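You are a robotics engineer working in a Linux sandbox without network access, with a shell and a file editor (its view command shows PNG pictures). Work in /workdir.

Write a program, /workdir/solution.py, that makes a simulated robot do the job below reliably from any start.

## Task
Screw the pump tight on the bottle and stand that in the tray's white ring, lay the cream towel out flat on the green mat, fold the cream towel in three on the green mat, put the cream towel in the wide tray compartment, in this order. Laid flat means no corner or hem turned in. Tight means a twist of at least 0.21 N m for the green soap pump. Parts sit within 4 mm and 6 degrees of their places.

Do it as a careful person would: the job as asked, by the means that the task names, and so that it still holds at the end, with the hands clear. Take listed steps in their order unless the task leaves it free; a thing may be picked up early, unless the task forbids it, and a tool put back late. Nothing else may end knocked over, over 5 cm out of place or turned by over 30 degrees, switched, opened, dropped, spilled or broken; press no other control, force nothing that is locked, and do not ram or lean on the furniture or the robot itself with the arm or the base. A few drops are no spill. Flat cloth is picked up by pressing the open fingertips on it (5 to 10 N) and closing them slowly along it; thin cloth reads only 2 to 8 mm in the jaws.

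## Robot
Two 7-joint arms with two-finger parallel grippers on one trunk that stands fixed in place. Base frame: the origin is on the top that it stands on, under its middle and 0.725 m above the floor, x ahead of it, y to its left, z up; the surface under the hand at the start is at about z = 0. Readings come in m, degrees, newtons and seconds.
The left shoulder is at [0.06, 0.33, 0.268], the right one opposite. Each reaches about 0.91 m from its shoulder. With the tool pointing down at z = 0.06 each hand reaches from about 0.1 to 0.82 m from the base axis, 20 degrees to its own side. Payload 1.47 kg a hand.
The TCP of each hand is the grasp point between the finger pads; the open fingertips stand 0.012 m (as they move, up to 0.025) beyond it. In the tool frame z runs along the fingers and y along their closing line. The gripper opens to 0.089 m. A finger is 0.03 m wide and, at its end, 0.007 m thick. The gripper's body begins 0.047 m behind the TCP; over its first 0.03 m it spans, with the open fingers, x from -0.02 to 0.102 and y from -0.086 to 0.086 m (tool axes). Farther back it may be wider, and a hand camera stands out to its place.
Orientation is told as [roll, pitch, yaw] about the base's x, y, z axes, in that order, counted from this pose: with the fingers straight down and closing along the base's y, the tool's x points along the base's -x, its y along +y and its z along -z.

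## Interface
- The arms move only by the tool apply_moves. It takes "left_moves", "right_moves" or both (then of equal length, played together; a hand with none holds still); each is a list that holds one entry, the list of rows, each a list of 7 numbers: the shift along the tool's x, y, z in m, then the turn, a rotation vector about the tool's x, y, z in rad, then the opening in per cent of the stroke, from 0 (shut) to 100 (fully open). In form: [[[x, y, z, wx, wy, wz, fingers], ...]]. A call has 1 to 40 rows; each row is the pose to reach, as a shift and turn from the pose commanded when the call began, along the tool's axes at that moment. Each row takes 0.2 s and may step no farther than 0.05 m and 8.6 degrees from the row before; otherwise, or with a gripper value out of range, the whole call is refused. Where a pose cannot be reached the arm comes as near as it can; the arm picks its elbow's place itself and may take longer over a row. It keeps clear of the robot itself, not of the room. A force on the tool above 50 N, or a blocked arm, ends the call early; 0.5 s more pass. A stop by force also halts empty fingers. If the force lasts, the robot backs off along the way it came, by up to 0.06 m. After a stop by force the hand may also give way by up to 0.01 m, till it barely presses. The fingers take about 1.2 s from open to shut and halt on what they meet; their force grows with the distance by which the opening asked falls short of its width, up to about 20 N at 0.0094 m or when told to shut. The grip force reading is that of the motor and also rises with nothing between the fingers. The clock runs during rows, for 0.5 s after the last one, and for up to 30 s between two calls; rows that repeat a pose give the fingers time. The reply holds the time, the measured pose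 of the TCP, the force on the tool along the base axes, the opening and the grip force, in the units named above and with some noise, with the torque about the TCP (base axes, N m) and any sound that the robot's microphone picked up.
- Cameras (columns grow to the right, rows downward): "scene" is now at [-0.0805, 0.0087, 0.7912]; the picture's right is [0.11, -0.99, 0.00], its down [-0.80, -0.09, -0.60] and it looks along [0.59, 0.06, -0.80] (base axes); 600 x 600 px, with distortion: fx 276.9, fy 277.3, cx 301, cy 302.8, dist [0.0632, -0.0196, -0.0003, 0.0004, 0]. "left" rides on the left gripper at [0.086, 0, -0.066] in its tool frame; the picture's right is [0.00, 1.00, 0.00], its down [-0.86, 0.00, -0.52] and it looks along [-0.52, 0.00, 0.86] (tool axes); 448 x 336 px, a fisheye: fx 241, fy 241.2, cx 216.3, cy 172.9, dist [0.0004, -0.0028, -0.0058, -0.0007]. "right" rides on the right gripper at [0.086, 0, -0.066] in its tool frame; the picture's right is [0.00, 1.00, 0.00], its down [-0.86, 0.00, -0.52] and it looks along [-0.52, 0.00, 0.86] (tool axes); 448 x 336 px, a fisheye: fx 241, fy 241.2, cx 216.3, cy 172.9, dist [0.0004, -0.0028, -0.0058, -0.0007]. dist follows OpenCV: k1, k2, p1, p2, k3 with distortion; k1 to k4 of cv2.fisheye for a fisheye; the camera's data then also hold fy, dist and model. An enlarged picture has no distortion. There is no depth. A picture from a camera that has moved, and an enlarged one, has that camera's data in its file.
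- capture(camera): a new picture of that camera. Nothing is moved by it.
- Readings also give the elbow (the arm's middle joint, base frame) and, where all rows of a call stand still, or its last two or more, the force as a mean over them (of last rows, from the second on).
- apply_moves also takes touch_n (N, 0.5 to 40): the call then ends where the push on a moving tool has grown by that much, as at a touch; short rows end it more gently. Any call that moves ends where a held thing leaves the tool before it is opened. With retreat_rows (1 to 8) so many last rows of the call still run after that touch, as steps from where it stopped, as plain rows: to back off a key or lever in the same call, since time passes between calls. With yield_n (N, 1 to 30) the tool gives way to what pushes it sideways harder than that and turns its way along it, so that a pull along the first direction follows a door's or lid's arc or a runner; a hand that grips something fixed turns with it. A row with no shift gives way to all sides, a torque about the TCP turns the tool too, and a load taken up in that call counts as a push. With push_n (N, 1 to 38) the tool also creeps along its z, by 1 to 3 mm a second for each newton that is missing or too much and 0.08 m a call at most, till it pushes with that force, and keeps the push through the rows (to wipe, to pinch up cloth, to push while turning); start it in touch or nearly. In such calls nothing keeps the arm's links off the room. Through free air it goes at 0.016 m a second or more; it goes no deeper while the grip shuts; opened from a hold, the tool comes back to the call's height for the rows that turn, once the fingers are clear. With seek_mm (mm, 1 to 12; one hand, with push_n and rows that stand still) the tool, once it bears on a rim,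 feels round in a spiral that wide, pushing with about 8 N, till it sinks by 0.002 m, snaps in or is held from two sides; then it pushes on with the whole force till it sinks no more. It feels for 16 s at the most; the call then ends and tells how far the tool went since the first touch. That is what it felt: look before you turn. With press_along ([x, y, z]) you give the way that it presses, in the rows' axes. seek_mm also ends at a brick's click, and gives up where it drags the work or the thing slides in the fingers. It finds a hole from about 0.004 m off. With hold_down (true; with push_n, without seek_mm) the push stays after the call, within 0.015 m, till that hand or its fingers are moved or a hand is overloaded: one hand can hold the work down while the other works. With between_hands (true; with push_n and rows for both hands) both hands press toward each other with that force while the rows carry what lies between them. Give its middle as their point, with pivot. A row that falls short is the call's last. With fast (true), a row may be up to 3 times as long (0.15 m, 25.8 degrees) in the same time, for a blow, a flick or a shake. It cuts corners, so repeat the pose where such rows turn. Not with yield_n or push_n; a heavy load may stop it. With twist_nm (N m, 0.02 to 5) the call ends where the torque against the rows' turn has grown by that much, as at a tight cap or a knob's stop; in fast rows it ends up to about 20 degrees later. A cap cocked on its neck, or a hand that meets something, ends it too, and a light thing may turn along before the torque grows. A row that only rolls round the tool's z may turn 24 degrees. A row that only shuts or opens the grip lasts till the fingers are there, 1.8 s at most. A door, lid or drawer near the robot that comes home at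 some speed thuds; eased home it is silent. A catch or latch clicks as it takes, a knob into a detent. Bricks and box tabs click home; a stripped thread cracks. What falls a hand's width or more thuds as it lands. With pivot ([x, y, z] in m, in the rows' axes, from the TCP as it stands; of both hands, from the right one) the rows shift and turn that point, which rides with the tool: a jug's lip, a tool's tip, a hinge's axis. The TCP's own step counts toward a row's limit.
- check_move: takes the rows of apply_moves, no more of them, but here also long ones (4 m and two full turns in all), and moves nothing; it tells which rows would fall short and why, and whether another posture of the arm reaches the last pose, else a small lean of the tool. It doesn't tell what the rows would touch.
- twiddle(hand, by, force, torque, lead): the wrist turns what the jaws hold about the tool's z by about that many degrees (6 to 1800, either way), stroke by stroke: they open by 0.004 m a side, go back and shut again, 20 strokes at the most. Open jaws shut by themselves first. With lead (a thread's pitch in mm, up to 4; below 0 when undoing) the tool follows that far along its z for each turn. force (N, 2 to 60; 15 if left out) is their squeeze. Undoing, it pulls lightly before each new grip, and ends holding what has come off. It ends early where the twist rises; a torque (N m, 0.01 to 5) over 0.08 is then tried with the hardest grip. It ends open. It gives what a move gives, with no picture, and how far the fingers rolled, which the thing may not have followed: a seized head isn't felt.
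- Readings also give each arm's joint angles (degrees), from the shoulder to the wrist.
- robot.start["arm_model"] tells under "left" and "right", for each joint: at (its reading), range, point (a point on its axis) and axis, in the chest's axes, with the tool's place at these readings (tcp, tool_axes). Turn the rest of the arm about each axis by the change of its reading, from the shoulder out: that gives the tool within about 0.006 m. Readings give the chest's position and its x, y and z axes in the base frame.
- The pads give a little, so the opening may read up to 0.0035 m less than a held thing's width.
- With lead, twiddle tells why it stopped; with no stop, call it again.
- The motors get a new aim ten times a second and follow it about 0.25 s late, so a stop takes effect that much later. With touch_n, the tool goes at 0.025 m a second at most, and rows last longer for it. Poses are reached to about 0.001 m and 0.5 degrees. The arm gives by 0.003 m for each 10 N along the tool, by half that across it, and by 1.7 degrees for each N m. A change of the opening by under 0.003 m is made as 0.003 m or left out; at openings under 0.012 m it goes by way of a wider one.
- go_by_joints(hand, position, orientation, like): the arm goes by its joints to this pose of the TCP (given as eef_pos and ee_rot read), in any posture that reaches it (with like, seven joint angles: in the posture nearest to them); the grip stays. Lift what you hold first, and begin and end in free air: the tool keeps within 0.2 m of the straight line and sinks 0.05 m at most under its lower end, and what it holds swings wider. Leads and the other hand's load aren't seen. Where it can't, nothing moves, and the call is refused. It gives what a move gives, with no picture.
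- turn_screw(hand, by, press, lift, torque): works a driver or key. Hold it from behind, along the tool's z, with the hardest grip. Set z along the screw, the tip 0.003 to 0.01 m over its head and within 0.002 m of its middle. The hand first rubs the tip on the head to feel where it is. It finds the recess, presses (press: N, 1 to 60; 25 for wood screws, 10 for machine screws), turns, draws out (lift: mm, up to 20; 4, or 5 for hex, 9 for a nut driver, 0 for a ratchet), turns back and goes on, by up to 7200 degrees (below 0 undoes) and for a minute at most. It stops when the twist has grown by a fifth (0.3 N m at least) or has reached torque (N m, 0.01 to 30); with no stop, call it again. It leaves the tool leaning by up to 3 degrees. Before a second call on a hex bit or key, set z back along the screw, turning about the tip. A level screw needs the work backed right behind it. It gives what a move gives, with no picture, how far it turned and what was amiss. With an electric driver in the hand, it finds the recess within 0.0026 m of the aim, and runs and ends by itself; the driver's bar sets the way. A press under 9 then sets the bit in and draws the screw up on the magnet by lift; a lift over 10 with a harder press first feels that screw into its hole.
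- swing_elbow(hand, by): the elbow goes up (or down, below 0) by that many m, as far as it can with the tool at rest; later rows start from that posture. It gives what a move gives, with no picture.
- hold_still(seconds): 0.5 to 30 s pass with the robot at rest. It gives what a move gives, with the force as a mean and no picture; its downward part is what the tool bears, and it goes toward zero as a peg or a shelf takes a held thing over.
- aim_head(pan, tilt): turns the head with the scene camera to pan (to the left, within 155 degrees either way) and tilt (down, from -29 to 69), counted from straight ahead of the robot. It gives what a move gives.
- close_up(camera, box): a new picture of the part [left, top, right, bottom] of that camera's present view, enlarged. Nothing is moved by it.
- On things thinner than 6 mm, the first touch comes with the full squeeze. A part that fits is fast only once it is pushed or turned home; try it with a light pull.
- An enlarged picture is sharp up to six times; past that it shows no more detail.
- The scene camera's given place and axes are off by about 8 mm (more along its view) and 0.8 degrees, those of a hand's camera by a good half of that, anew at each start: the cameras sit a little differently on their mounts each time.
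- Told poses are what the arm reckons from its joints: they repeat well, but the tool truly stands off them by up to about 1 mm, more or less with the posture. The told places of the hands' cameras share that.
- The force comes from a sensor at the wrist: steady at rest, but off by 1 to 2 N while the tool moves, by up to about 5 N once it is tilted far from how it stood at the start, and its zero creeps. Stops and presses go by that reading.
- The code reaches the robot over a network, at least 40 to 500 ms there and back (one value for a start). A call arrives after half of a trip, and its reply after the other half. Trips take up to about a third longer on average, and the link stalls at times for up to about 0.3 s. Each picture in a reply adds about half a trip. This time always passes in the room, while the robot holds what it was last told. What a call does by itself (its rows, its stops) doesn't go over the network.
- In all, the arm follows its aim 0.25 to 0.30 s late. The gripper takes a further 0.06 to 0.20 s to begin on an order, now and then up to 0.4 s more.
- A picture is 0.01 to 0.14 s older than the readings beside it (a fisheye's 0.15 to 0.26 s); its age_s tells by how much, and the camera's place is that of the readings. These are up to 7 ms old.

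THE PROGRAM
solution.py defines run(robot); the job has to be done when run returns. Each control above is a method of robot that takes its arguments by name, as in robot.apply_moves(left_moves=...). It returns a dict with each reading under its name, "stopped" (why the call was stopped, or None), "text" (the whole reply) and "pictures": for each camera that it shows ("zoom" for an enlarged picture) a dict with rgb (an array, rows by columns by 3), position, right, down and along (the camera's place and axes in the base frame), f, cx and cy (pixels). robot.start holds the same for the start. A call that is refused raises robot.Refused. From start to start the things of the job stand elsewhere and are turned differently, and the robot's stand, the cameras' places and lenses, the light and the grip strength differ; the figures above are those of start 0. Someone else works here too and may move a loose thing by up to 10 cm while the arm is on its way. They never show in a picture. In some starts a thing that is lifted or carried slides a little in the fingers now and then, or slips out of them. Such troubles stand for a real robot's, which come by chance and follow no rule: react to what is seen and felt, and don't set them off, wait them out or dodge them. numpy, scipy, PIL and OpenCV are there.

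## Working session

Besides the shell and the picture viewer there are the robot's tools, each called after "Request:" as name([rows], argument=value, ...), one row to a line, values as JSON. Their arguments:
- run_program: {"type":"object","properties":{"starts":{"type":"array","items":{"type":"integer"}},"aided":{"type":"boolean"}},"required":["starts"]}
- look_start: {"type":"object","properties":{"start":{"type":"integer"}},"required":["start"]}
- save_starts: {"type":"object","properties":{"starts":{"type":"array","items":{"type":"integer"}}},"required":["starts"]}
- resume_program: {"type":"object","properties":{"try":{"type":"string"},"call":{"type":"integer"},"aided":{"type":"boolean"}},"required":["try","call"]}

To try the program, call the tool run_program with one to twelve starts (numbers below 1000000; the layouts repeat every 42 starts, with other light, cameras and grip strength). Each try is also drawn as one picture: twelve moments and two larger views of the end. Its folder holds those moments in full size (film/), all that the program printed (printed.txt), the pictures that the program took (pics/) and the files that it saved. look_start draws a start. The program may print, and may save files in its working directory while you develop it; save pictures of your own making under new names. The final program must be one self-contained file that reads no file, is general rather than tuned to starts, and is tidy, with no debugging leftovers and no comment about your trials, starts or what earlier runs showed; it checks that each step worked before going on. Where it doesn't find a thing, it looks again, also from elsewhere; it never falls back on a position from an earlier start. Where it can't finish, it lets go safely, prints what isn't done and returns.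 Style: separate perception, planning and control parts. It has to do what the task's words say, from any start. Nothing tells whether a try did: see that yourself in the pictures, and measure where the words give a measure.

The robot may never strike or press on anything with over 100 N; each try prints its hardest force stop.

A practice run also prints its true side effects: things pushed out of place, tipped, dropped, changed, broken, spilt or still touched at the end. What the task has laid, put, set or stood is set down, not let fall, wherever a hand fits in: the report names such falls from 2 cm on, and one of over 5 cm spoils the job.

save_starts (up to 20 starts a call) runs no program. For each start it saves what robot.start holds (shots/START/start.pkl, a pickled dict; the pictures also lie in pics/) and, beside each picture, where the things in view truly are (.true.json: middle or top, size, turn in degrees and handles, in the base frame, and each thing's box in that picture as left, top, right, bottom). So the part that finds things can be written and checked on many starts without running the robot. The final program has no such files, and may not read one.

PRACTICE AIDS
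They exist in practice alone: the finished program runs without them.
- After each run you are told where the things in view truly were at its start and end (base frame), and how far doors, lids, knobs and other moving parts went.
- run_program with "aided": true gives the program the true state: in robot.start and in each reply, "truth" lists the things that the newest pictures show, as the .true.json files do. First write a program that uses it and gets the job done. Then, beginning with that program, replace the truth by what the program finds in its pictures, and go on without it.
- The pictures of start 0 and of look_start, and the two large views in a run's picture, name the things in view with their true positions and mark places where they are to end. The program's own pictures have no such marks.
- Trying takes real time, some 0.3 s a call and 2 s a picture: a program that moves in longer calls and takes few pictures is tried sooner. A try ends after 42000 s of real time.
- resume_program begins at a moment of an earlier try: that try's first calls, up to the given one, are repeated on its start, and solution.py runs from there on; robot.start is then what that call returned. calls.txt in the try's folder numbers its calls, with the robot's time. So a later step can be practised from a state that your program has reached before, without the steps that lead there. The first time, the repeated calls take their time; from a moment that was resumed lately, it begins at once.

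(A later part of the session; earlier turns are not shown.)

```bash
cd /workdir; cat src/35_plan.py src/36_pump_plan.py src/37_cloth_plan.py
```

```text
# ---------------------------------------------------------------- planning: motions

class Room:
    """Where the arms may go: low over the known work area only, and clear of the things in it."""

    SAFE_HEIGHT = 0.36
    LOW_HEIGHT = 0.05

    def __init__(self):
        self.mat = self.tray = None
        self.things = {}

    def floor(self, point):
        """The point on the tray's floor or on the table that lies under a point."""
        return at_height(point, TRAY_FLOOR if self.tray.distance(point) < 0 else 0.0)

    def gap(self, balls, ignore=()):
        centres, radii = balls[:, 4:], BALL_RADII[4:]
        x, y, z = centres[..., 0], centres[..., 1], centres[..., 2] - radii
        within = np.minimum(0.62 - np.abs(y) - radii, 0.95 - x - radii)
        low = np.minimum(np.minimum(0.43 - x - radii, x - radii + 0.17), z - self.LOW_HEIGHT)
        if self.mat is not None:
            off = self.mat.distance(centres)
            low = np.maximum(low, np.maximum(0.06 - off, np.minimum(0.11 - off - radii, z - self.LOW_HEIGHT)))
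        if self.tray is not None:
            near = 0.33 - self.tray.distance(centres) - radii
            low = np.maximum(low, near)
            if abs(self.tray.centre[1]) > 0.25:
                within = np.where(y * self.tray.centre[1] > 0, np.maximum(within, near), within)
        gaps = [within.min(1), np.maximum(low, z - self.SAFE_HEIGHT).min(1)]
        if self.tray is not None:
            gaps.append(np.maximum(self.tray.distance(centres) - radii, z - 0.015)[:, :-2].min(1))
        for name, thing in self.things.items():
            if name not in ignore:
                gaps.append(ball_gaps(centres, radii, thing[:, :3], thing[:, 3]))
        return np.min(gaps, axis=0)


class Plan:
    """One chosen way through a script: its number, its poses and the joints along them."""

    def __init__(self, index, poses, joints, merit):
        self.index, self.poses, self.joints, self.merit = index, poses, joints, merit


class Planner:
    """Chooses among scripts (lists of tool poses) by rehearsing them on the model of the arms."""

    def __init__(self, start, room):
        self.arms = {hand: Arm(start, hand) for hand in HANDS}
        self.room = room

    @staticmethod
    def _counts(*script_sets):
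        return [max(steps_between(s[i], s[i + 1], 0.07, 16.0) for scripts in script_sets for s in scripts)
                for i in range(len(script_sets[0][0]) - 1)]

    def _rehearse(self, hand, scripts, counts, now, from_here, costs, ignore, other):
        """Feasible runs of the scripts, best first: script numbers, joints, balls and merits."""
        arm = self.arms[hand]
        paths = [s[:1] + [pose for a, b, n in zip(s, s[1:], counts) for pose in interpolate(a, b, n)] for s in scripts]
        positions = np.array([[pose[0] for pose in path] for path in paths])
        axes = np.array([[pose[1] for pose in path] for path in paths])
        if from_here:
            q, owner = np.tile(now, (len(scripts), 1)), np.arange(len(scripts))
        else:
            q, owner = arm.postures(positions[:, 0], axes[:, 0])
        other_balls = None if other is None else self.arms[OTHER[hand]].balls(other[None])[0]
        joints, balls = np.zeros((len(q), 0, 7)), np.zeros((len(q), 0, len(BALL_RADII), 3))
        ease = np.tile([1.0, 1.0], (len(q), 1))
        for k in range(positions.shape[1]):
            if not len(q):
                break
            q, miss = arm.solve(q, positions[owner, k], axes[owner, k], 3)
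            b = arm.balls(q)
            gap = np.minimum(arm.clearance(b), self.room.gap(b, ignore))
            if other_balls is not None:
                gap = np.minimum(gap, ball_gaps(b, BALL_RADII, other_balls, BALL_RADII))
            if k or not from_here:
                ease = np.minimum(ease, np.stack([gap, arm.room_in_joints(q)], 1))
            keep = (miss < 0.004) & (ease[:, 0] > 0) & (ease[:, 1] > 0.01)
            joints, balls = np.concatenate([joints, q[:, None]], 1)[keep], np.concatenate([balls, b[:, None]], 1)[keep]
            q, owner, ease = q[keep], owner[keep], ease[keep]
        if not len(q):
            return owner, joints, balls, np.zeros(0)
        merit = (40 * np.minimum(ease[:, 0], 0.035) + 3 * np.minimum(ease[:, 1], 0.35)
                 + 4 * np.minimum(balls[:, :, FIRST_ELBOW_BALL, 2].min(1), 0.52)
                 - 0.12 * np.linalg.norm(joints[:, 0] - now, axis=1) - np.asarray(costs)[owner])
        order = np.argsort(-merit)
        return owner[order], joints[order], balls[order], merit[order]

    def one(self, hand, scripts, now, costs=None, from_here=False, ignore=(), beside=True):
        """Plans for one hand, best first; with `beside` the other arm stays where it is."""
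        costs = np.zeros(len(scripts)) if costs is None else costs
        owner, joints, _, merit = self._rehearse(hand, scripts, self._counts(scripts), now[hand], from_here, costs,
                                                 ignore, now[OTHER[hand]] if beside else None)
        return [Plan(int(i), scripts[i], q, m) for i, q, m in zip(owner, joints, merit)]

    def both(self, scripts, now, costs=None, from_here=(), ignore=(), touching=False):
        """The best pair of plans for both hands moving together, or None; `touching` lets the fingers come close."""
        counts = self._counts(*scripts.values())
        runs = {}
        for hand in HANDS:
            cost = np.zeros(len(scripts[hand])) if costs is None else costs[hand]
            run = self._rehearse(hand, scripts[hand], counts, now[hand], hand in from_here, cost, ignore, None)
            if not len(run[0]):
                return None
            spread = np.argsort([np.sum(run[0][:i] == script) for i, script in enumerate(run[0])], kind="stable")
            runs[hand] = [part[spread[:36]] for part in run]
        left, right = runs["left"], runs["right"]
        first = FIRST_ELBOW_BALL
        outer = slice(first, -2 if touching else None)
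        gaps = np.array([ball_gaps(b[None, :, outer], BALL_RADII[outer], right[2][:, :, outer], BALL_RADII[outer]).min(1)
                         for b in left[2]])
        for hand, shape in (("left", (-1, 1)), ("right", (1, -1))):
            base = runs[OTHER[hand]][2][0, 0, :first]
            gaps = np.minimum(gaps, ball_gaps(runs[hand][2], BALL_RADII, base, BALL_RADII[:first]).min(1).reshape(shape))
        merit = np.where(gaps > 0, left[3][:, None] + right[3][None, :] + 60 * np.minimum(gaps, 0.04), -np.inf)
        best = np.unravel_index(np.argmax(merit), merit.shape)
        if not np.isfinite(merit[best]):
            return None
        return {hand: Plan(int(runs[hand][0][i]), scripts[hand][runs[hand][0][i]], runs[hand][1][i], merit[best])
                for hand, i in zip(HANDS, best)}

    def swing_gap(self, hand, start, goal, other, ignore=()):
        """Smallest gap on the way when all joints go evenly from one posture to another."""
        arm = self.arms[hand]
        balls = arm.balls(np.linspace(start, goal, 24)[1:-1])
        other_balls = self.arms[OTHER[hand]].balls(other[None])[0]
        return min(arm.clearance(balls).min(), self.room.gap(balls, ignore).min(),
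                   ball_gaps(balls, BALL_RADII, other_balls, BALL_RADII).min())

    def route(self, hand, goal, now, ignore=()):
        """Postures that lead to the goal posture: straight if that is clear, else by a higher way."""
        arm, start, other = self.arms[hand], now[hand], now[OTHER[hand]]
        if self.swing_gap(hand, start, goal, other, ignore) > 0.012:
            return [goal]
        ends = np.array([start, goal])
        tcp, axes = arm.forward(ends)[:2]
        raised, _ = arm.solve(ends, np.column_stack([tcp[:, :2], np.maximum(tcp[:, 2] + 0.05, 0.36)]), axes, 12)
        raised = np.where(arm.room_in_joints(raised)[:, None] > 0, raised, ends)
        rests = [np.r_[REST_POSTURE[:6], roll] for roll in (0.0, np.clip(start[6], -2, 2), np.clip(goal[6], -2, 2))]
        routes = [[], [raised[0]], [raised[1]], [raised[0], raised[1]]] + [[rest] for rest in rests]
        routes += [[raised[0], rest, raised[1]] for rest in rests]

        def worth(stops):
            way = [start] + stops + [goal]
            gap = min(self.swing_gap(hand, a, b, other, ignore) for a, b in zip(way, way[1:]))
            return min(gap, 0.015) - 0.001 * len(stops)
        return max(routes, key=worth) + [goal]


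# ---------------------------------------------------------------- planning: the pump and the bottle

COLLAR_ON_RIM = 0.1005          # heights of the collar's middle over the floor that the bottle stands on
COLLAR_ON_THREAD = 0.094
COLLAR_SEATED = 0.088
COLLAR_IN_SIGHT = 0.2
SIDE_GRIP_LEAN = 20.0
GRIP_ABOVE_COLLAR = 0.016
BODY_BELOW_COLLAR = 0.056
THREAD_PITCH = 0.004


class Held:
    """The pump as it sits in a hand."""

    def __init__(self, pose, pump):
        self.collar, self.axes = pose[1].T @ (pump.collar - pose[0]), pose[1].T @ pump.axes

    def pump(self, pose):
        return Pump(pose[0] + pose[1] @ self.collar, pose[1] @ self.axes)

    def upright(self, collar, axes):
        """The tool pose close to `axes` that stands the pump upright with its collar at a point."""
        axes = Rotation.align_vectors([UP], [axes @ self.axes[:, 2]])[0].as_matrix() @ axes
        return collar - axes @ self.collar, axes


def bottle_balls(foot, with_pump=False):
    sizes = [(0.02, 0.028), (0.05, 0.028), (0.08, 0.02)] + [(0.11, 0.03)] * with_pump
    return np.array([[*(foot + UP * height), radius] for height, radius in sizes])


def side_grip(pump, way, lean):
    """The pose that takes the collar from a side, with the camera at the head's end."""
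    way = unit(way - pump.stem * (way @ pump.stem))
    axes = turn(np.cross(way, pump.stem), -lean) @ np.column_stack([pump.stem, np.cross(way, pump.stem), way])
    return pump.collar - axes[:, 2] * COLLAR_RADIUS + pump.stem * 0.002, axes


def pick_ways(pump):
    """Directions and leans for taking the collar, each with its cost."""
    if pump.upright:
        return [(heading(yaw), SIDE_GRIP_LEAN, 0.0) for yaw in range(0, 360, 20)]
    return [(turn(pump.stem, roll) @ -UP, lean, abs(lean - SIDE_GRIP_LEAN) / 15 + abs(roll) / 8)
            for lean in (20, 10, 30, 0) for roll in (0, -12, 12)]


def pick_script(pump, way, lean):
    grip, axes = side_grip(pump, way, lean)
    near = grip - unit(way) * 0.05
    hover = near + UP * 0.06
    return [(hover, axes), (near, axes), (grip, axes), (at_height(grip, 0.2), axes)]


def insertion_scripts(held, foot):
    """Ways of bringing the pump down on the neck, starting it on the thread and lifting the bottle, with their costs."""
    scripts, costs = [], []
    for yaw, twist in itertools.product(range(0, 360, 15), (30, 0)):
        heights = ((0.25, 0), (COLLAR_IN_SIGHT, 0), (COLLAR_ON_THREAD, 0), (COLLAR_ON_THREAD, twist), (0.17, twist))
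        scripts.append([held.upright(foot + UP * z, tool(yaw - less, SIDE_GRIP_LEAN - 90)) for z, less in heights])
        costs.append(0.0 if twist else 1.0)
    return scripts, costs


def screw_scripts(pump):
    """Half a turn with the fingers down over the head and the nozzle out between them."""
    grip, nozzle = pump.collar + UP * GRIP_ABOVE_COLLAR, bearing(pump.nozzle)
    return [[(grip + UP * 0.1, tool(yaw)), (grip, tool(yaw)), (grip, tool(yaw - 90)), (grip, tool(yaw - 180))]
            for yaw in (nozzle, nozzle + 180)]


def plan_handover(planner, hand, held, pose, now):
    """Plans lifting the bottle to where the other hand can hold its body and this one can then turn the collar."""
    holder, collar = OTHER[hand], held.pump(pose).collar
    options = []
    for share, height in itertools.product((0.0, 0.35, 0.7, 1.0), (0.24, 0.3)):
        spot = at_height(collar + (np.array([0.42, 0.0, 0.0]) - collar) * share, height)
        body, lifted = spot - UP * BODY_BELOW_COLLAR, held.upright(at_height(collar, max(0.17, collar[2])), pose[1])
        shows = [held.upright(spot, turn(UP, angle) @ pose[1]) for angle in (0, -35, 35, -70, 70, -110, 110)]
        mine = [[lifted, show, show, (show[0] - unit(show[1][:, 2] * [1, 1, 0]) * 0.07, show[1])] for show in shows]
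        theirs = [[(body - heading(way) * 0.1, tool(way, 90))] * 2 + [(body - heading(way) * 0.004, tool(way, 90))] * 2
                  for way in range(0, 360, 15)]
        costs = {hand: [0, 0.1, 0.1, 0.2, 0.2, 0.3, 0.3], holder: np.zeros(len(theirs))}
        plans = planner.both({hand: mine, holder: theirs}, now, costs, [hand], touching=True)
        if plans:
            after = {h: plans[h].joints[-1] for h in HANDS}
            screws = planner.one(hand, screw_scripts(held.pump(plans[hand].poses[1])), after)
            if screws:
                options.append((plans[hand].merit + screws[0].merit - 1.2 * share - 12 * height, plans))
    return max(options, key=lambda option: option[0])[1] if options else None


def ring_scripts(held, ring):
    """Ways of carrying the bottle to where the camera sees the ring past it, and of lowering it into the ring."""
    return [[held.upright(ring + heading(yaw) * back + UP * z, tool(yaw))
             for back, z in ((0.09, 0.2), (0.0, 0.13), (0.0, COLLAR_SEATED), (0.0, 0.2))] for yaw in range(0, 360, 20)]


def next_probe(tried, capture):
    """The level offset at which a hole most likely lies, after it was missed at the offsets tried."""
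    grid = np.stack(np.meshgrid(*[np.linspace(-5, 5, 41) * capture] * 2), -1).reshape(-1, 2)
    odds = np.exp(-np.sum(grid ** 2, 1) / (2 * (1.5 * capture) ** 2))
    for miss in tried:
        odds *= 1 - 0.93 * np.exp(-(np.sum((grid - miss[:2]) ** 2, 1) / capture ** 2) ** 2)
    return at_height(grid[ndimage.gaussian_filter(odds.reshape(41, 41), 2.0).argmax()], 0.0)


# ---------------------------------------------------------------- planning: the towel

PINCH_OPENING = 0.071
PINCH_INSET = 0.025
PINCH_HEIGHT = 0.02
HOVER_HEIGHT = 0.12
LAY_HEIGHT = 0.034


def choose_site(room):
    """Where the flat towel fits best: on the mat, off the tray and the pole, its length across the robot."""
    ticks = np.linspace(-0.5, 0.5, 17)
    rim = np.array([(a, b) for a in ticks for b in ticks if 0.5 in (abs(a), abs(b))]) * TOWEL_SIZE
    u, v = np.meshgrid(np.arange(-0.15, 0.151, 0.005), np.arange(-0.15, 0.151, 0.005))
    centres = room.mat.world(u.ravel(), v.ravel())
    choices = []
    for yaw in 90 + wrap(room.mat.yaw, 90) + np.array([0, -5, 5, -10, 10]):
        shape = Box([0, 0], yaw, TOWEL_SIZE)
        outline = centres[:, None] + shape.world(rim[:, 0], rim[:, 1])
        margins = [(-room.mat.distance(outline).max(1), 1.0, 0.02), (room.tray.distance(outline).min(1) - 0.005, 2.0, 0.02),
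                   (shape.distance(-centres) - 0.05, 2.0, 0.02)]
        merit = -sum(weight * np.maximum(wish - margin, 0) ** 2 for margin, weight, wish in margins)
        merit -= 0.004 * np.sum((centres[:, :2] - [0.4, 0.0]) ** 2, axis=1) + 2e-6 * abs(yaw - 90)
        choices.append((merit.max(), Box(centres[merit.argmax()], yaw, TOWEL_SIZE)))
    return max(choices, key=lambda choice: choice[0])[1]


class Pinch:
    """A way of pinching the cloth at a point; `outlet` is the bearing in which the cloth leaves the fingers."""

    def __init__(self, point, outlet, flip, lean, cost):
        self.point, self.outlet, self.flip, self.lean, self.cost = point, outlet, flip, lean, cost
        self.axes = tool(outlet + flip, lean)

    def pose(self, height):
        tip = at_height(self.point, height - PINCH_HEIGHT + 0.015 * abs(np.sin(np.radians(self.lean))))
        return tip - self.axes[:, 2] * PINCH_HEIGHT, self.axes

    def approach(self):
        return [self.pose(HOVER_HEIGHT), self.pose(PINCH_HEIGHT)]

    def held(self, position, outlet, lean=(0.0, 0.0)):
        """The pose that holds the cloth at a position with its outlet turned to a bearing."""
        return position, tool(outlet + self.flip, *lean)


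def fingers_clear(room, point, outlet):
    """Whether the open fingertips can land at a point without meeting the tray or the pole."""
    tips = Box(point, outlet, [0.034, PINCH_OPENING + 0.03])
    spots = tips.world(*np.meshgrid(np.linspace(-0.5, 0.5, 3) * tips.size[0], np.linspace(-0.5, 0.5, 7) * tips.size[1]))
    return room.tray.distance(spots).min() > 0.004 and np.linalg.norm(spots[..., :2], axis=-1).min() > 0.055


def corner_pinches(room, corner):
    """The better ways of pinching a corner."""
    places = []
    for inset, twist in itertools.product((PINCH_INSET, 0.035, 0.05, 0.07, 0.1), (0, -20, 20, -40, 40)):
        point, outlet = corner.point + heading(corner.inward) * inset, corner.inward + twist
        if fingers_clear(room, point, outlet):
            places.append((60 * (inset - PINCH_INSET) + abs(twist) / 30, point, outlet))
    return [Pinch(point, outlet, flip, lean, cost + abs(lean) / 20)
            for cost, point, outlet in sorted(places, key=lambda place: place[0])[:3]
            for flip in (0, 180) for lean in (0, 25, -25)]


def leans(hand, point):
    """Leans (angle, bearing) worth trying at a point: outwards for reach, inwards near the arm's own foot."""
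    offset = point - [0.06, 0.33 * SIDE[hand], 0.07]
    if np.linalg.norm(offset[:2]) < 0.32 and np.linalg.norm(offset) < 0.45:
        return [(0, 0), (25, 180), (45, 180)]
    if np.linalg.norm(offset) > 0.55:
        return [(0, 0), (25, bearing(offset)), (50, bearing(offset))]
    return [(0, 0)] * 3
```

```bash
cd /workdir; cat src/40_rig.py src/45_eyes.py
```

```text
# ---------------------------------------------------------------- control

def percent(opening):
    return float(np.clip(100 * opening / STROKE, 0, 100))


def tip_reach(opening):
    """How far the fingertips stand beyond the TCP."""
    return float(np.interp(opening, [0, 0.03, 0.058, 0.08, 0.089], [0.025, 0.0245, 0.0215, 0.0160, 0.012]))


class Rig:
    """The robot, commanded in the base frame."""

    def __init__(self, robot, planner):
        self.robot, self.planner = robot, planner
        self.reply = robot.start
        self.grip = {hand: 100.0 if self.gap(hand) > 0.02 else 0.0 for hand in HANDS}

    def pose(self, hand):
        return np.array(self.reply[hand + "_eef_pos"]), axes_from_reading(self.reply[hand + "_ee_rot"])

    def gap(self, hand):
        return self.reply[hand + "_finger_gap"]

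    def force(self, hand):
        return np.array(self.reply[hand + "_force"])

    def torque(self, hand):
        return np.array(self.reply[hand + "_wrist_torque"])

    def joints(self):
        return {hand: np.radians(self.reply[hand + "_joint angles"]) for hand in HANDS}

    def stopped(self):
        return self.reply["stopped"] or ""

    def lost_hold(self):
        return "left the tool" in self.stopped()

    def fell_short(self):
        return "out of reach" in self.reply["text"]

    def aim_head(self, pan, tilt):
        self.reply = self.robot.aim_head(pan=pan, tilt=tilt)

    def wait(self, seconds):
        self.reply = self.robot.hold_still(seconds=seconds)

    def send(self, rows, **options):
        """Plays rows that are given in the tool frames; False if the call ended early."""
        self.reply = self.robot.apply_moves(**{hand + "_moves": [r] for hand, r in rows.items()}, **options)
        for hand, r in rows.items():
            self.grip[hand] = r[-1][6]
        return not (self.stopped() or self.fell_short())

    def _rows(self, hand, poses, grip):
        origin, axes = self.pose(hand)
        return [[*map(float, axes.T @ (p - origin)), *map(float, Rotation.from_matrix(axes.T @ r).as_rotvec()), grip]
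                for p, r in poses]

    def follow(self, scripts, step=0.04, step_angle=7.5, grips=None, rest=0, **options):
        """Takes each hand through its list of poses, together; False if they didn't get through."""
        ways = {hand: [self.pose(hand)] + list(poses) for hand, poses in scripts.items()}
        counts = [max(steps_between(way[i], way[i + 1], step, step_angle) for way in ways.values())
                  for i in range(len(next(iter(scripts.values()))))]
        tracks = {hand: [pose for a, b, n in zip(way, way[1:], counts) for pose in interpolate(a, b, n)] + way[-1:] * rest
                  for hand, way in ways.items()}
        grips = {**self.grip, **(grips or {})}
        for first in range(0, sum(counts) + rest, 40):
            if not self.send({hand: self._rows(hand, track[first:first + 40], grips[hand])
                              for hand, track in tracks.items()}, **options):
                return False
        return True

    def move(self, hand, *poses, grip=None, **options):
        return self.follow({hand: poses}, grips=None if grip is None else {hand: grip}, **options)

    def carry(self, hand, *poses, **options):
        """Moves a hand that must get through, and must keep what it holds."""
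        if not self.move(hand, *poses, **options):
            raise Mishap(self.stopped() or "a pose was out of reach")

    def shift(self, hand, offset, **options):
        position, axes = self.pose(hand)
        return self.move(hand, (position + offset, axes), **options)

    def set_fingers(self, hands, *grips, **options):
        """Opens or shuts through the given openings (per cent) with the tools at rest."""
        return self.send({hand: [[0.0] * 6 + [float(g)] for g in grips] for hand in hands}, **options)

    def swing_to(self, hand, posture, ignore=()):
        """Goes by the joints to a posture, in free air."""
        arm = self.planner.arms[hand]
        if np.abs(posture - self.joints()[hand]).max() < 0.02:
            return True
        for q in self.planner.route(hand, posture, self.joints(), ignore):
            tcp, axes = arm.forward(q[None])[:2]
            try:
                self.reply = self.robot.go_by_joints(hand=hand, position=tcp[0].tolist(), like=np.degrees(q).tolist(),
                                                     orientation=reading_from_axes(axes[0]).tolist())
            except self.robot.Refused:
                return False
            if self.stopped():
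                return False
        return True

    def begin(self, hand, plans, ignore=()):
        """Brings the hand to the first pose of the best plan that it can get to, and gives that plan."""
        for plan in plans[:1] + plans[1:24:4]:
            if self.swing_to(hand, plan.joints[0], ignore):
                return plan
            if self.lost_hold():
                break
        raise Mishap(self.stopped() or f"the {hand} arm finds no way")

    def rest(self, hand):
        return self.swing_to(hand, REST_POSTURE)

    def settle(self, hand):
        """Lets the hand stand for as long as its camera lags."""
        self.set_fingers([hand], self.grip[hand])

    def set_down(self, hand):
        """Lowers what a hand holds until it meets something, lets go and lifts the hand."""
        if self.grip[hand] == 0 and self.gap(hand) > 0.0012:
            position, axes = self.pose(hand)
            self.move(hand, (at_height(position, 0.03), axes), step=0.02, touch_n=3)
        self.set_fingers([hand], 50, 100)
        position, axes = self.pose(hand)
        if position[2] < 0.2:
            back = position - axes[:, 2] * 0.06
            self.move(hand, (back, axes), (at_height(back, max(back[2], 0.22)), axes), step=0.03)


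class Eyes:
    """Takes pictures, moving a hand's camera where that is needed, and hands them to the perception."""

    def __init__(self, rig):
        self.rig, self.planner, self.room = rig, rig.planner, rig.planner.room
        self.errors = {camera: np.zeros(6) for camera in MOUNT_ERROR}
        self.whole = {camera: (self._place(camera), Picture(data)) for camera, data in rig.reply["pictures"].items()}
        self.casts = {camera: colour_cast([picture]) for camera, (_, picture) in self.whole.items()}

    def _place(self, camera):
        return self.rig.pose(camera) if camera in HANDS else (np.zeros(3), np.eye(3))

    def _camera(self, camera):
        """The camera's last whole picture, as if it were taken from where the camera is now."""
        (then, then_axes), picture = self.whole[camera]
        now, axes = self._place(camera)
        return picture.carried(axes @ then_axes.T, now - axes @ then_axes.T @ then)

    def _capture(self, camera):
        picture = Picture(self.rig.robot.capture(camera=camera)["pictures"][camera], self.casts[camera])
        self.whole[camera] = self._place(camera), picture
        return picture

    def picture(self, camera, around=None, radius=None):
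        """A picture from the calibrated camera; with `around`, enlarged on a ball of that radius about that point."""
        view = self._camera(camera)
        if around is None:
            return corrected(self._capture(camera), view.axes, self.errors[camera])
        height, width = view.rgb.shape[:2]
        half = min(view.f * np.arctan(radius / np.linalg.norm(around - view.position)), height / 2)
        u, v = np.clip(view.project(around), half, np.array([width, height]) - half)
        box = [int(round(edge)) for edge in (u - half, v - half, u + half, v + half)]
        data = self.rig.robot.close_up(camera=camera, box=box)["pictures"]["zoom"]
        return corrected(Picture(data, self.casts[camera]), view.axes, self.errors[camera])

    def visit(self, hand, target, distance, yaws=range(0, 360, 30), steepest=90):
        """Brings a hand's camera to look at a target; False if the arm finds no such view."""
        views = [(yaw, steepest - less, more) for yaw in yaws for less in (0, 15, 30, 45) for more in (1.0, 1.2)]
        scripts = [[viewpoint(target, yaw, distance * more, depression)] for yaw, depression, more in views]
        costs = [(steepest - depression) / 15 + 3 * (more - 1) for _, depression, more in views]
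        try:
            self.rig.begin(hand, self.planner.one(hand, scripts, self.rig.joints(), costs))
        except Mishap:
            return False
        self.rig.settle(hand)
        return True

    def survey(self):
        """Finds the mat and the tray, and calibrates all cameras on the mat's edges."""
        rig, room = self.rig, self.room
        shots = [(camera, picture.axes, Picture(picture.data, self.casts[camera])) for camera, (_, picture) in self.whole.items()]

        def shoot(camera):
            picture = self._capture(camera)
            shots.append((camera, picture.axes, picture))
        for hand in HANDS:
            rig.rest(hand)
        for camera in MOUNT_ERROR:
            shoot(camera)
        for pan in (None, 0, 45, -45):
            if pan is not None:
                rig.aim_head(pan, 55)
                shoot("scene")
            pictures = [shot[2] for shot in shots]
            mat, mat_seen = find_rectangle(pictures, MAT_SIZE, 0.0, MAT, [TABLE])
            tray, tray_seen = find_rectangle(pictures, TRAY_SIZE, 0.012, TRAY, [MAT, TABLE])
            if mat_seen > 0.3 and tray_seen > 0.6:
                break
        else:
            raise Failure("the mat or the tray is not in sight")
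        room.mat, room.tray = mat, tray
        room.things["survey"] = np.array([[*tray.centre[:2], 0.0, 0.24]])
        target = at_height(mat.centre, 0.0) + [max(0.0, 0.25 - mat.centre[0]), 0, 0]
        for hand in HANDS:
            for yaw in (90, 180, 270):
                if self.visit(hand, target, 0.42, (yaw - 15, yaw, yaw + 15)):
                    shoot(hand)
            rig.rest(hand)
        del room.things["survey"]
        self.casts = {camera: colour_cast([p for c, _, p in shots if c == camera]) for camera in MOUNT_ERROR}
        shots = [(camera, mount, Picture(picture.data, self.casts[camera])) for camera, mount, picture in shots]
        room.mat, self.errors = calibrate(shots, mat)
        self.overviews = [corrected(picture, mount, self.errors[camera]) for camera, mount, picture in shots]
        room.tray = refine_tray(self.overviews, tray)

    def search(self, name, spots, examine):
        """Looks down on each spot in turn, with either hand, until examine(hand, spot) finds the thing."""
        for distance, spot in itertools.product((0.36, 0.46), spots):
            for hand in sorted(HANDS, key=lambda h: -SIDE[h] * (spot[1] - 0.03)):
                self.rig.rest(OTHER[hand])
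                if self.visit(hand, spot, distance):
                    found = examine(hand, self.room.floor(spot))
                    if found is not None:
                        return found
        raise Failure(f"the {name} is nowhere to be seen")

    def ring_near(self, hand, spot, reach):
        spot = at_height(spot, TRAY_FLOOR)
        ring, plain = find_circles(self.picture(hand, spot, reach + 0.04), spot, reach, [RING_CIRCLE])
        return ring if plain > 0.4 else None

    def neck_near(self, hand, foot):
        """The foot of the open bottle, seen from close above."""
        foot = self.room.floor(foot)
        foot, plain = find_circles(self.picture(hand, foot + UP * NECK_HEIGHT, 0.035), foot, 0.018, [NECK_CIRCLE])
        return foot if plain > 0.25 else None

    def bottle_near(self, hand, spot):
        foot, plain = find_circles(self.picture(hand, spot, 0.19), spot, 0.17, [NECK_CIRCLE, BASE_CIRCLE])
        if plain > 0.1 and self.visit(hand, foot + UP * NECK_HEIGHT, 0.24):
            return self.neck_near(hand, foot)
        return None

    def pump_near(self, hand, spot, with_bottle):
        for green in green_spots(self.picture(hand), spot, 0.3)[:3]:
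            pump = PumpView(self.picture(hand, green, 0.07)).find(green, self.room.floor(green)[2], with_bottle)
            if pump.match > 0.65:
                return pump
        return None

    def pump_view(self, hand, pump):
        return PumpView(self.picture(hand, pump.collar + pump.stem * 0.016, 0.042))

    def hidden(self, picture, camera):
        """Tells which points the robot's own parts hide from a camera."""
        joints = self.rig.joints()
        parts = [POLE_BALLS + [0, 0, 0, 0.012], [[0.06, 0.33 * side, 0.0, 0.08] for side in (1, -1)], [[0, 0, 0.0, 0.052]]]
        parts += [np.column_stack([self.planner.arms[hand].balls(joints[hand][None])[0], BALL_RADII + 0.008])
                  for hand in HANDS if hand != camera]
        balls = np.vstack(parts)
        balls = balls[np.linalg.norm(balls[:, :3] - picture.position, axis=1) > 0.15]
        return lambda points: behind_balls(picture.position, points, balls)

    def towel(self, camera="scene", around=None, radius=0.36):
        """The towel's outline; by default all of the mat is looked at."""
        around = self.room.mat.centre if around is None else at_height(around, 0.0)
        picture = self.picture(camera, around, radius) if camera == "scene" else self.picture(camera)
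        return Outline(picture, around, radius, self.hidden(picture, camera))
```

```bash
cd /workdir; cat src/50_pump.py
```

```text
# ---------------------------------------------------------------- the job: the pump and the bottle

SEATED_TWIST = 0.19
TIGHT_TWIST = 0.30
LEAST_TWIST = 0.24
IN_HAND_SPREAD = (0.003, 0.004, 0.003, 5, 5, 10)
LOOSE_SPREAD = (0.005, 0.005, 0.005, 5, 5, 12)


class Dispenser:
    """Puts the pump into the bottle, screws it tight and stands the bottle in the ring."""

    def __init__(self, rig, eyes):
        self.rig, self.eyes, self.planner, self.room = rig, eyes, rig.planner, rig.planner.room
        self.joined = False
        self.foot = self.ring = None
        self.last_seen = self.room.tray.centre
        self.held = self.first_sight = None

    def run(self):
        for _ in range(6):
            try:
                return self.attempt()
            except Mishap as mishap:
                print("trying the pump again:", mishap)
                self.room.things.clear()
                for hand in HANDS:
                    self.rig.set_down(hand)
        raise Failure("the pump could not be screwed on and stood in the ring")

    def attempt(self):
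        self.find_ring()
        pump = self.eyes.search("pump", self.spots(self.last_seen), lambda h, spot: self.eyes.pump_near(h, spot, self.joined))
        self.joined |= pump.upright
        if not self.joined:
            self.find_bottle()
        hand = self.pick(pump)
        if not self.joined:
            self.insert(hand)
        pump = self.hand_over(hand)
        self.take_from_above(hand, pump)
        self.tighten(hand)
        self.stand_in_ring(hand)

    def spots(self, first):
        tray = self.room.tray
        return [at_height(first, 0.0), *tray.world([0, 0, 0.12, -0.12], [0.15, -0.15, 0, 0]), self.room.mat.centre]

    def find_ring(self):
        spots = self.spots(self.room.tray.centre)
        self.ring = self.eyes.search("ring", spots, lambda hand, spot: self.eyes.ring_near(hand, spot, 0.16))
        self.room.tray = oriented_tray(self.room.tray, self.ring)

    def find_bottle(self):
        self.foot = self.eyes.search("bottle", self.spots(self.room.tray.centre), self.eyes.bottle_near)
        self.room.things["bottle"] = bottle_balls(self.foot)

    def pick_plans(self, hand, pump, ways):
        """Plans for taking the pump, and their worth with the insertion that is to follow."""
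        now = {hand: self.rig.joints()[hand], OTHER[hand]: REST_POSTURE}
        plans = self.planner.one(hand, [pick_script(pump, *way[:2]) for way in ways], now, [way[2] for way in ways])
        if not plans:
            return -np.inf, plans
        held = Held(plans[0].poses[2], pump)
        if self.joined:
            onward = self.planner.one(hand, [[(self.ring + UP * 0.11, tool(yaw))] for yaw in (0, 180)], now)
        else:
            scripts, costs = insertion_scripts(held, self.foot)
            onward = self.planner.one(hand, scripts[::2], now, ignore=["bottle"])
        return plans[0].merit + (onward[0].merit if onward else -10), plans

    def pick(self, pump):
        """Takes the pump by its collar, from the side; gives the hand that holds it."""
        rig, eyes, ways = self.rig, self.eyes, pick_ways(pump)
        self.last_seen = pump.collar
        options = {hand: self.pick_plans(hand, pump, ways) for hand in HANDS}
        hand = max(HANDS, key=lambda h: options[h][0])
        rig.rest(OTHER[hand])
        rig.set_fingers([hand], 70)
        plan = rig.begin(hand, options[hand][1])
        views = []
        for pose in plan.poses[:2]:
            rig.carry(hand, pose, step=0.025, rest=1)
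            views.append(eyes.pump_view(hand, pump))
            seen = fit_pump(views, pump, LOOSE_SPREAD if self.joined else (0.005, 0.0015, 0.005, 2, 8, 12))
            if seen.match < 0.65:
                raise Mishap("the pump is no longer where it was seen")
            pump = seen
        script = pick_script(pump, *ways[plan.index][:2])
        rig.carry(hand, script[1], grip=60)
        rig.move(hand, script[2], step=0.008, touch_n=6)
        rig.set_fingers([hand], 0)
        if not 0.024 < rig.gap(hand) < 0.034:
            raise Mishap("the fingers missed the collar")
        pose = rig.pose(hand)
        self.held = Held(pose, pump)
        self.held.collar[1] = 0.0
        self.first_sight = Held(pose, fit_pump([eyes.pump_view(hand, pump)], self.held.pump(pose), IN_HAND_SPREAD))
        rig.carry(hand, script[3], step=0.025)
        if self.joined:
            rig.begin(hand, self.planner.one(hand, [[self.held.upright(at_height(pump.collar, 0.22), tool(yaw, -70))]
                                                    for yaw in range(0, 360, 20)], rig.joints()))
        return hand

    def check_hold(self, hand):
        """Looks how the pump has slid in the fingers since it was taken."""
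        pose = self.rig.pose(hand)
        before, known = self.first_sight.pump(pose), self.held.pump(pose)
        seen = fit_pump([self.eyes.pump_view(hand, known)], before, IN_HAND_SPREAD)
        if seen.match < 0.45 or not 0.024 < self.rig.gap(hand) < 0.034:
            raise Mishap("the pump has slipped")
        tilt = np.degrees(np.arccos(min(seen.stem @ before.stem, 1.0)))
        if np.linalg.norm(seen.collar - before.collar) > 0.0025 or tilt > 3.5:
            slid = Pump(known.collar + seen.collar - before.collar, seen.axes @ before.axes.T @ known.axes)
            self.held, self.first_sight = Held(pose, slid), Held(pose, seen)

    def press(self, hand, axes, point, clearance=0.003):
        """Brings the collar over a point and lowers it until it bears; gives where the collar is, or None."""
        rig = self.rig
        position, now = rig.pose(hand)
        above = self.held.upright(point + UP * clearance, axes)
        rig.move(hand, (at_height(position, max(position[2], above[0][2])), now), above,
                 self.held.upright(point - UP * 0.016, axes), step=0.004, touch_n=6)
        if rig.lost_hold():
            raise Mishap("the pump has slipped")
        return self.held.pump(rig.pose(hand)).collar if rig.stopped() else None

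    def feel_in(self, hand, axes, rim, capture):
        """Presses down round about a point until the held part sinks in below the rim."""
        tried = []
        while len(tried) < 20:
            collar = self.press(hand, axes, rim + next_probe(tried, capture))
            if collar is None or collar[2] > rim[2] + 0.005:
                break
            if collar[2] < rim[2] - 0.0032:
                return True
            tried.append(collar - rim)
        return False

    def insert(self, hand):
        """Lowers the pump into the neck, presses its collar on the thread and starts it."""
        rig = self.rig
        for _ in range(5):
            scripts, costs = insertion_scripts(self.held, self.foot)
            plan = rig.begin(hand, self.planner.one(hand, scripts, rig.joints(), costs, ignore=["bottle"]))
            axes = plan.poses[0][1]
            rig.carry(hand, plan.poses[1], step=0.02, rest=2)
            self.check_hold(hand)
            foot = self.eyes.neck_near(hand, self.foot)
            if foot is None:
                rig.carry(hand, plan.poses[0])
                self.find_bottle()
                continue
            self.foot = foot
            rig.carry(hand, self.held.upright(foot + UP * COLLAR_IN_SIGHT, axes), step=0.01)
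            if (rig.move(hand, self.held.upright(foot + UP * (COLLAR_ON_RIM + 0.006), axes), step=0.005, touch_n=3.5)
                    and self.feel_in(hand, axes, foot + UP * COLLAR_ON_RIM, 0.001)):
                pump = self.held.pump(rig.pose(hand))
                rig.carry(hand, self.held.upright(pump.collar - UP * 0.0005, plan.poses[3][1]), step_angle=4)
                self.joined = True
                del self.room.things["bottle"]
                return
            position, now = rig.pose(hand)
            rig.carry(hand, (at_height(position, plan.poses[0][0][2]), now), step=0.015)
        raise Failure("the pump does not go into the bottle")

    def hand_over(self, hand):
        """Lifts the bottle by the collar and gives its body to the other hand; gives the pump's place."""
        rig, holder = self.rig, OTHER[hand]
        plans = plan_handover(self.planner, hand, self.held, rig.pose(hand), rig.joints())
        if plans is None:
            raise Mishap("the hands can't meet at the bottle")
        mine, theirs = plans[hand].poses, plans[holder].poses
        rig.set_fingers([holder], 100)
        rig.begin(holder, [plans[holder]])
        self.last_seen = mine[1][0]
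        rig.carry(hand, *mine[:2], step=0.02, step_angle=6, rest=2)
        self.check_hold(hand)
        rig.carry(hand, self.held.upright(theirs[2][0] + theirs[2][1][:, 2] * 0.004 + UP * BODY_BELOW_COLLAR, mine[1][1]))
        rig.carry(holder, theirs[2], step=0.02)
        rig.set_fingers([holder], 70, 62, 0)
        if rig.gap(holder) < 0.04:
            self.joined = False
            rig.move(holder, theirs[0], grip=100)
            raise Mishap("the bottle did not come along")
        pump, (middle, axes) = self.held.pump(rig.pose(hand)), rig.pose(holder)
        pump = Pump(pump.collar + axes[:, 1] * ((middle - pump.collar) @ axes[:, 1]), turn(UP, bearing(pump.nozzle)))
        rig.set_fingers([hand], 50, 100)
        rig.carry(hand, mine[3], step=0.025)
        self.room.things["bottle"] = bottle_balls(pump.collar - UP * COLLAR_ON_THREAD, True)
        return pump

    def take_from_above(self, hand, pump):
        """Brings the open fingers down round the collar."""
        rig = self.rig
        plan = rig.begin(hand, self.planner.one(hand, screw_scripts(pump), rig.joints(), ignore=["bottle"]))
        del self.room.things["bottle"]
        (grip, axes), views = plan.poses[1], []
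        for height in (0.1, 0.035):
            rig.carry(hand, (grip + UP * height, axes), step=0.025, rest=1)
            views.append(self.eyes.pump_view(hand, pump))
        seen = fit_pump(views, pump, LOOSE_SPREAD)
        if seen.match < 0.55:
            raise Mishap("the bottle has slipped")
        collar = seen.collar if np.linalg.norm(seen.collar - pump.collar) > 0.0045 else pump.collar
        pump = Pump(collar, turn(UP, bearing(seen.nozzle)))
        rig.carry(hand, screw_scripts(pump)[plan.index][1], step=0.015)
        self.held = Held(rig.pose(hand), pump)

    def roll(self, hand, angle, step, pitch=THREAD_PITCH, **options):
        """Rolls the tool clockwise along the thread; gives the angle that it went."""
        rig, before = self.rig, self.rig.pose(hand)[1]
        count = int(np.ceil(abs(angle) / step))
        angles = angle * np.arange(1, count + 1) / count
        rig.send({hand: [[0, 0, float(pitch * a / 360), 0, 0, float(np.radians(a)), rig.grip[hand]] for a in angles]}, **options)
        went = bearing((before.T @ rig.pose(hand)[1])[:, 0])
        return angle / 2 + wrap(went - angle / 2)

    def twist(self, hand):
        """The twist between the hands, as both wrists feel it."""
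        self.rig.wait(0.6)
        if self.rig.gap(hand) < 0.025 or self.rig.gap(OTHER[hand]) < 0.04:
            raise Mishap("the bottle has slipped")
        return (self.rig.torque(hand)[2] - self.rig.torque(OTHER[hand])[2]) / 2

    def tighten(self, hand):
        """Screws the collar down by half turns, and in small steps from where it seats; ends holding it."""
        rig, seated = self.rig, []
        for _ in range(7):
            rig.wait(0.8)
            slack = (rig.torque(hand)[2] - rig.torque(OTHER[hand])[2]) / 2
            rig.set_fingers([hand], 45, 0)
            went = 0.0
            while went < 175:
                if not seated:
                    went += max(self.roll(hand, 180 - went, 8, twist_nm=0.15), 0.5)
                    if not rig.stopped():
                        break
                went += self.roll(hand, 4, 2)
                twist = self.twist(hand) - slack
                if seated or twist > SEATED_TWIST:
                    seated.append(twist)
                if sum(t > TIGHT_TWIST for t in seated) > 1 or (len(seated) > 7 and max(seated) > LEAST_TWIST):
                    return
                if len(seated) > 10:
                    raise Mishap("the fingers slip on the collar")
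            rig.set_fingers([hand], 100)
            self.roll(hand, -180, 22, pitch=0.0)
        raise Mishap("the collar does not seat")

    def stand_in_ring(self, hand):
        rig, holder = self.rig, OTHER[hand]
        rig.set_fingers([holder], 70, 100)
        position, axes = rig.pose(holder)
        rig.carry(holder, (position - axes[:, 2] * 0.1, axes), step=0.03)
        self.room.things["bottle"] = bottle_balls(rig.pose(hand)[0] - UP * (GRIP_ABOVE_COLLAR + COLLAR_SEATED), True)
        rig.rest(holder)
        del self.room.things["bottle"]
        self.held.collar[:2] = 0.0
        for _ in range(3):
            scripts = ring_scripts(self.held, self.ring)
            plans = self.planner.one(hand, [[rig.pose(hand)] + s for s in scripts], rig.joints(), from_here=True,
                                     costs=[abs(wrap(bearing(s[0][1][:, 0]) - bearing(rig.pose(hand)[1][:, 0]))) / 200 for s in scripts])
            plan = plans[0] if plans else rig.begin(hand, self.planner.one(hand, scripts, rig.joints()))
            look, above = scripts[plan.index][:2]
            self.last_seen = self.ring
            rig.carry(hand, look, step=0.025, rest=2)
            ring = self.eyes.ring_near(hand, self.ring, 0.02)
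            if ring is None:
                self.find_ring()
                continue
            self.ring = ring
            rig.carry(hand, self.held.upright(ring + UP * 0.125, above[1]), step=0.02)
            rim = self.press(hand, above[1], ring + self.room.tray.across * 0.012 + UP * (COLLAR_SEATED + 0.008), 0.008)
            if rim is not None and self.feel_in(hand, above[1], at_height(ring, rim[2]), 0.0025):
                return self.leave_in_ring(hand)
            rig.carry(hand, above, step=0.02)
        raise Mishap("the bottle does not go into the ring")

    def leave_in_ring(self, hand):
        """Lets go, and looks whether the bottle stands upright in the ring."""
        rig, views = self.rig, []
        pump = Pump(self.ring + UP * COLLAR_SEATED, self.held.pump(rig.pose(hand)).axes)
        rig.set_fingers([hand], 45, 100)
        for rise in (0.035, 0.075):
            rig.carry(hand, (rig.pose(hand)[0] + UP * rise, rig.pose(hand)[1]), step=0.025, rest=1)
            views.append(self.eyes.pump_view(hand, pump))
        seen = max((fit_pump(views, pump.moved(np.array([0, 0, 0, 0, 0, spin])), LOOSE_SPREAD) for spin in (0, 180)),
                   key=lambda fit: fit.match)
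        if seen.match < 0.6 or np.linalg.norm((seen.collar - pump.collar)[:2]) > 0.007:
            raise Mishap("the bottle does not stand in the ring")
        self.room.things["bottle"] = bottle_balls(self.ring, True)
```

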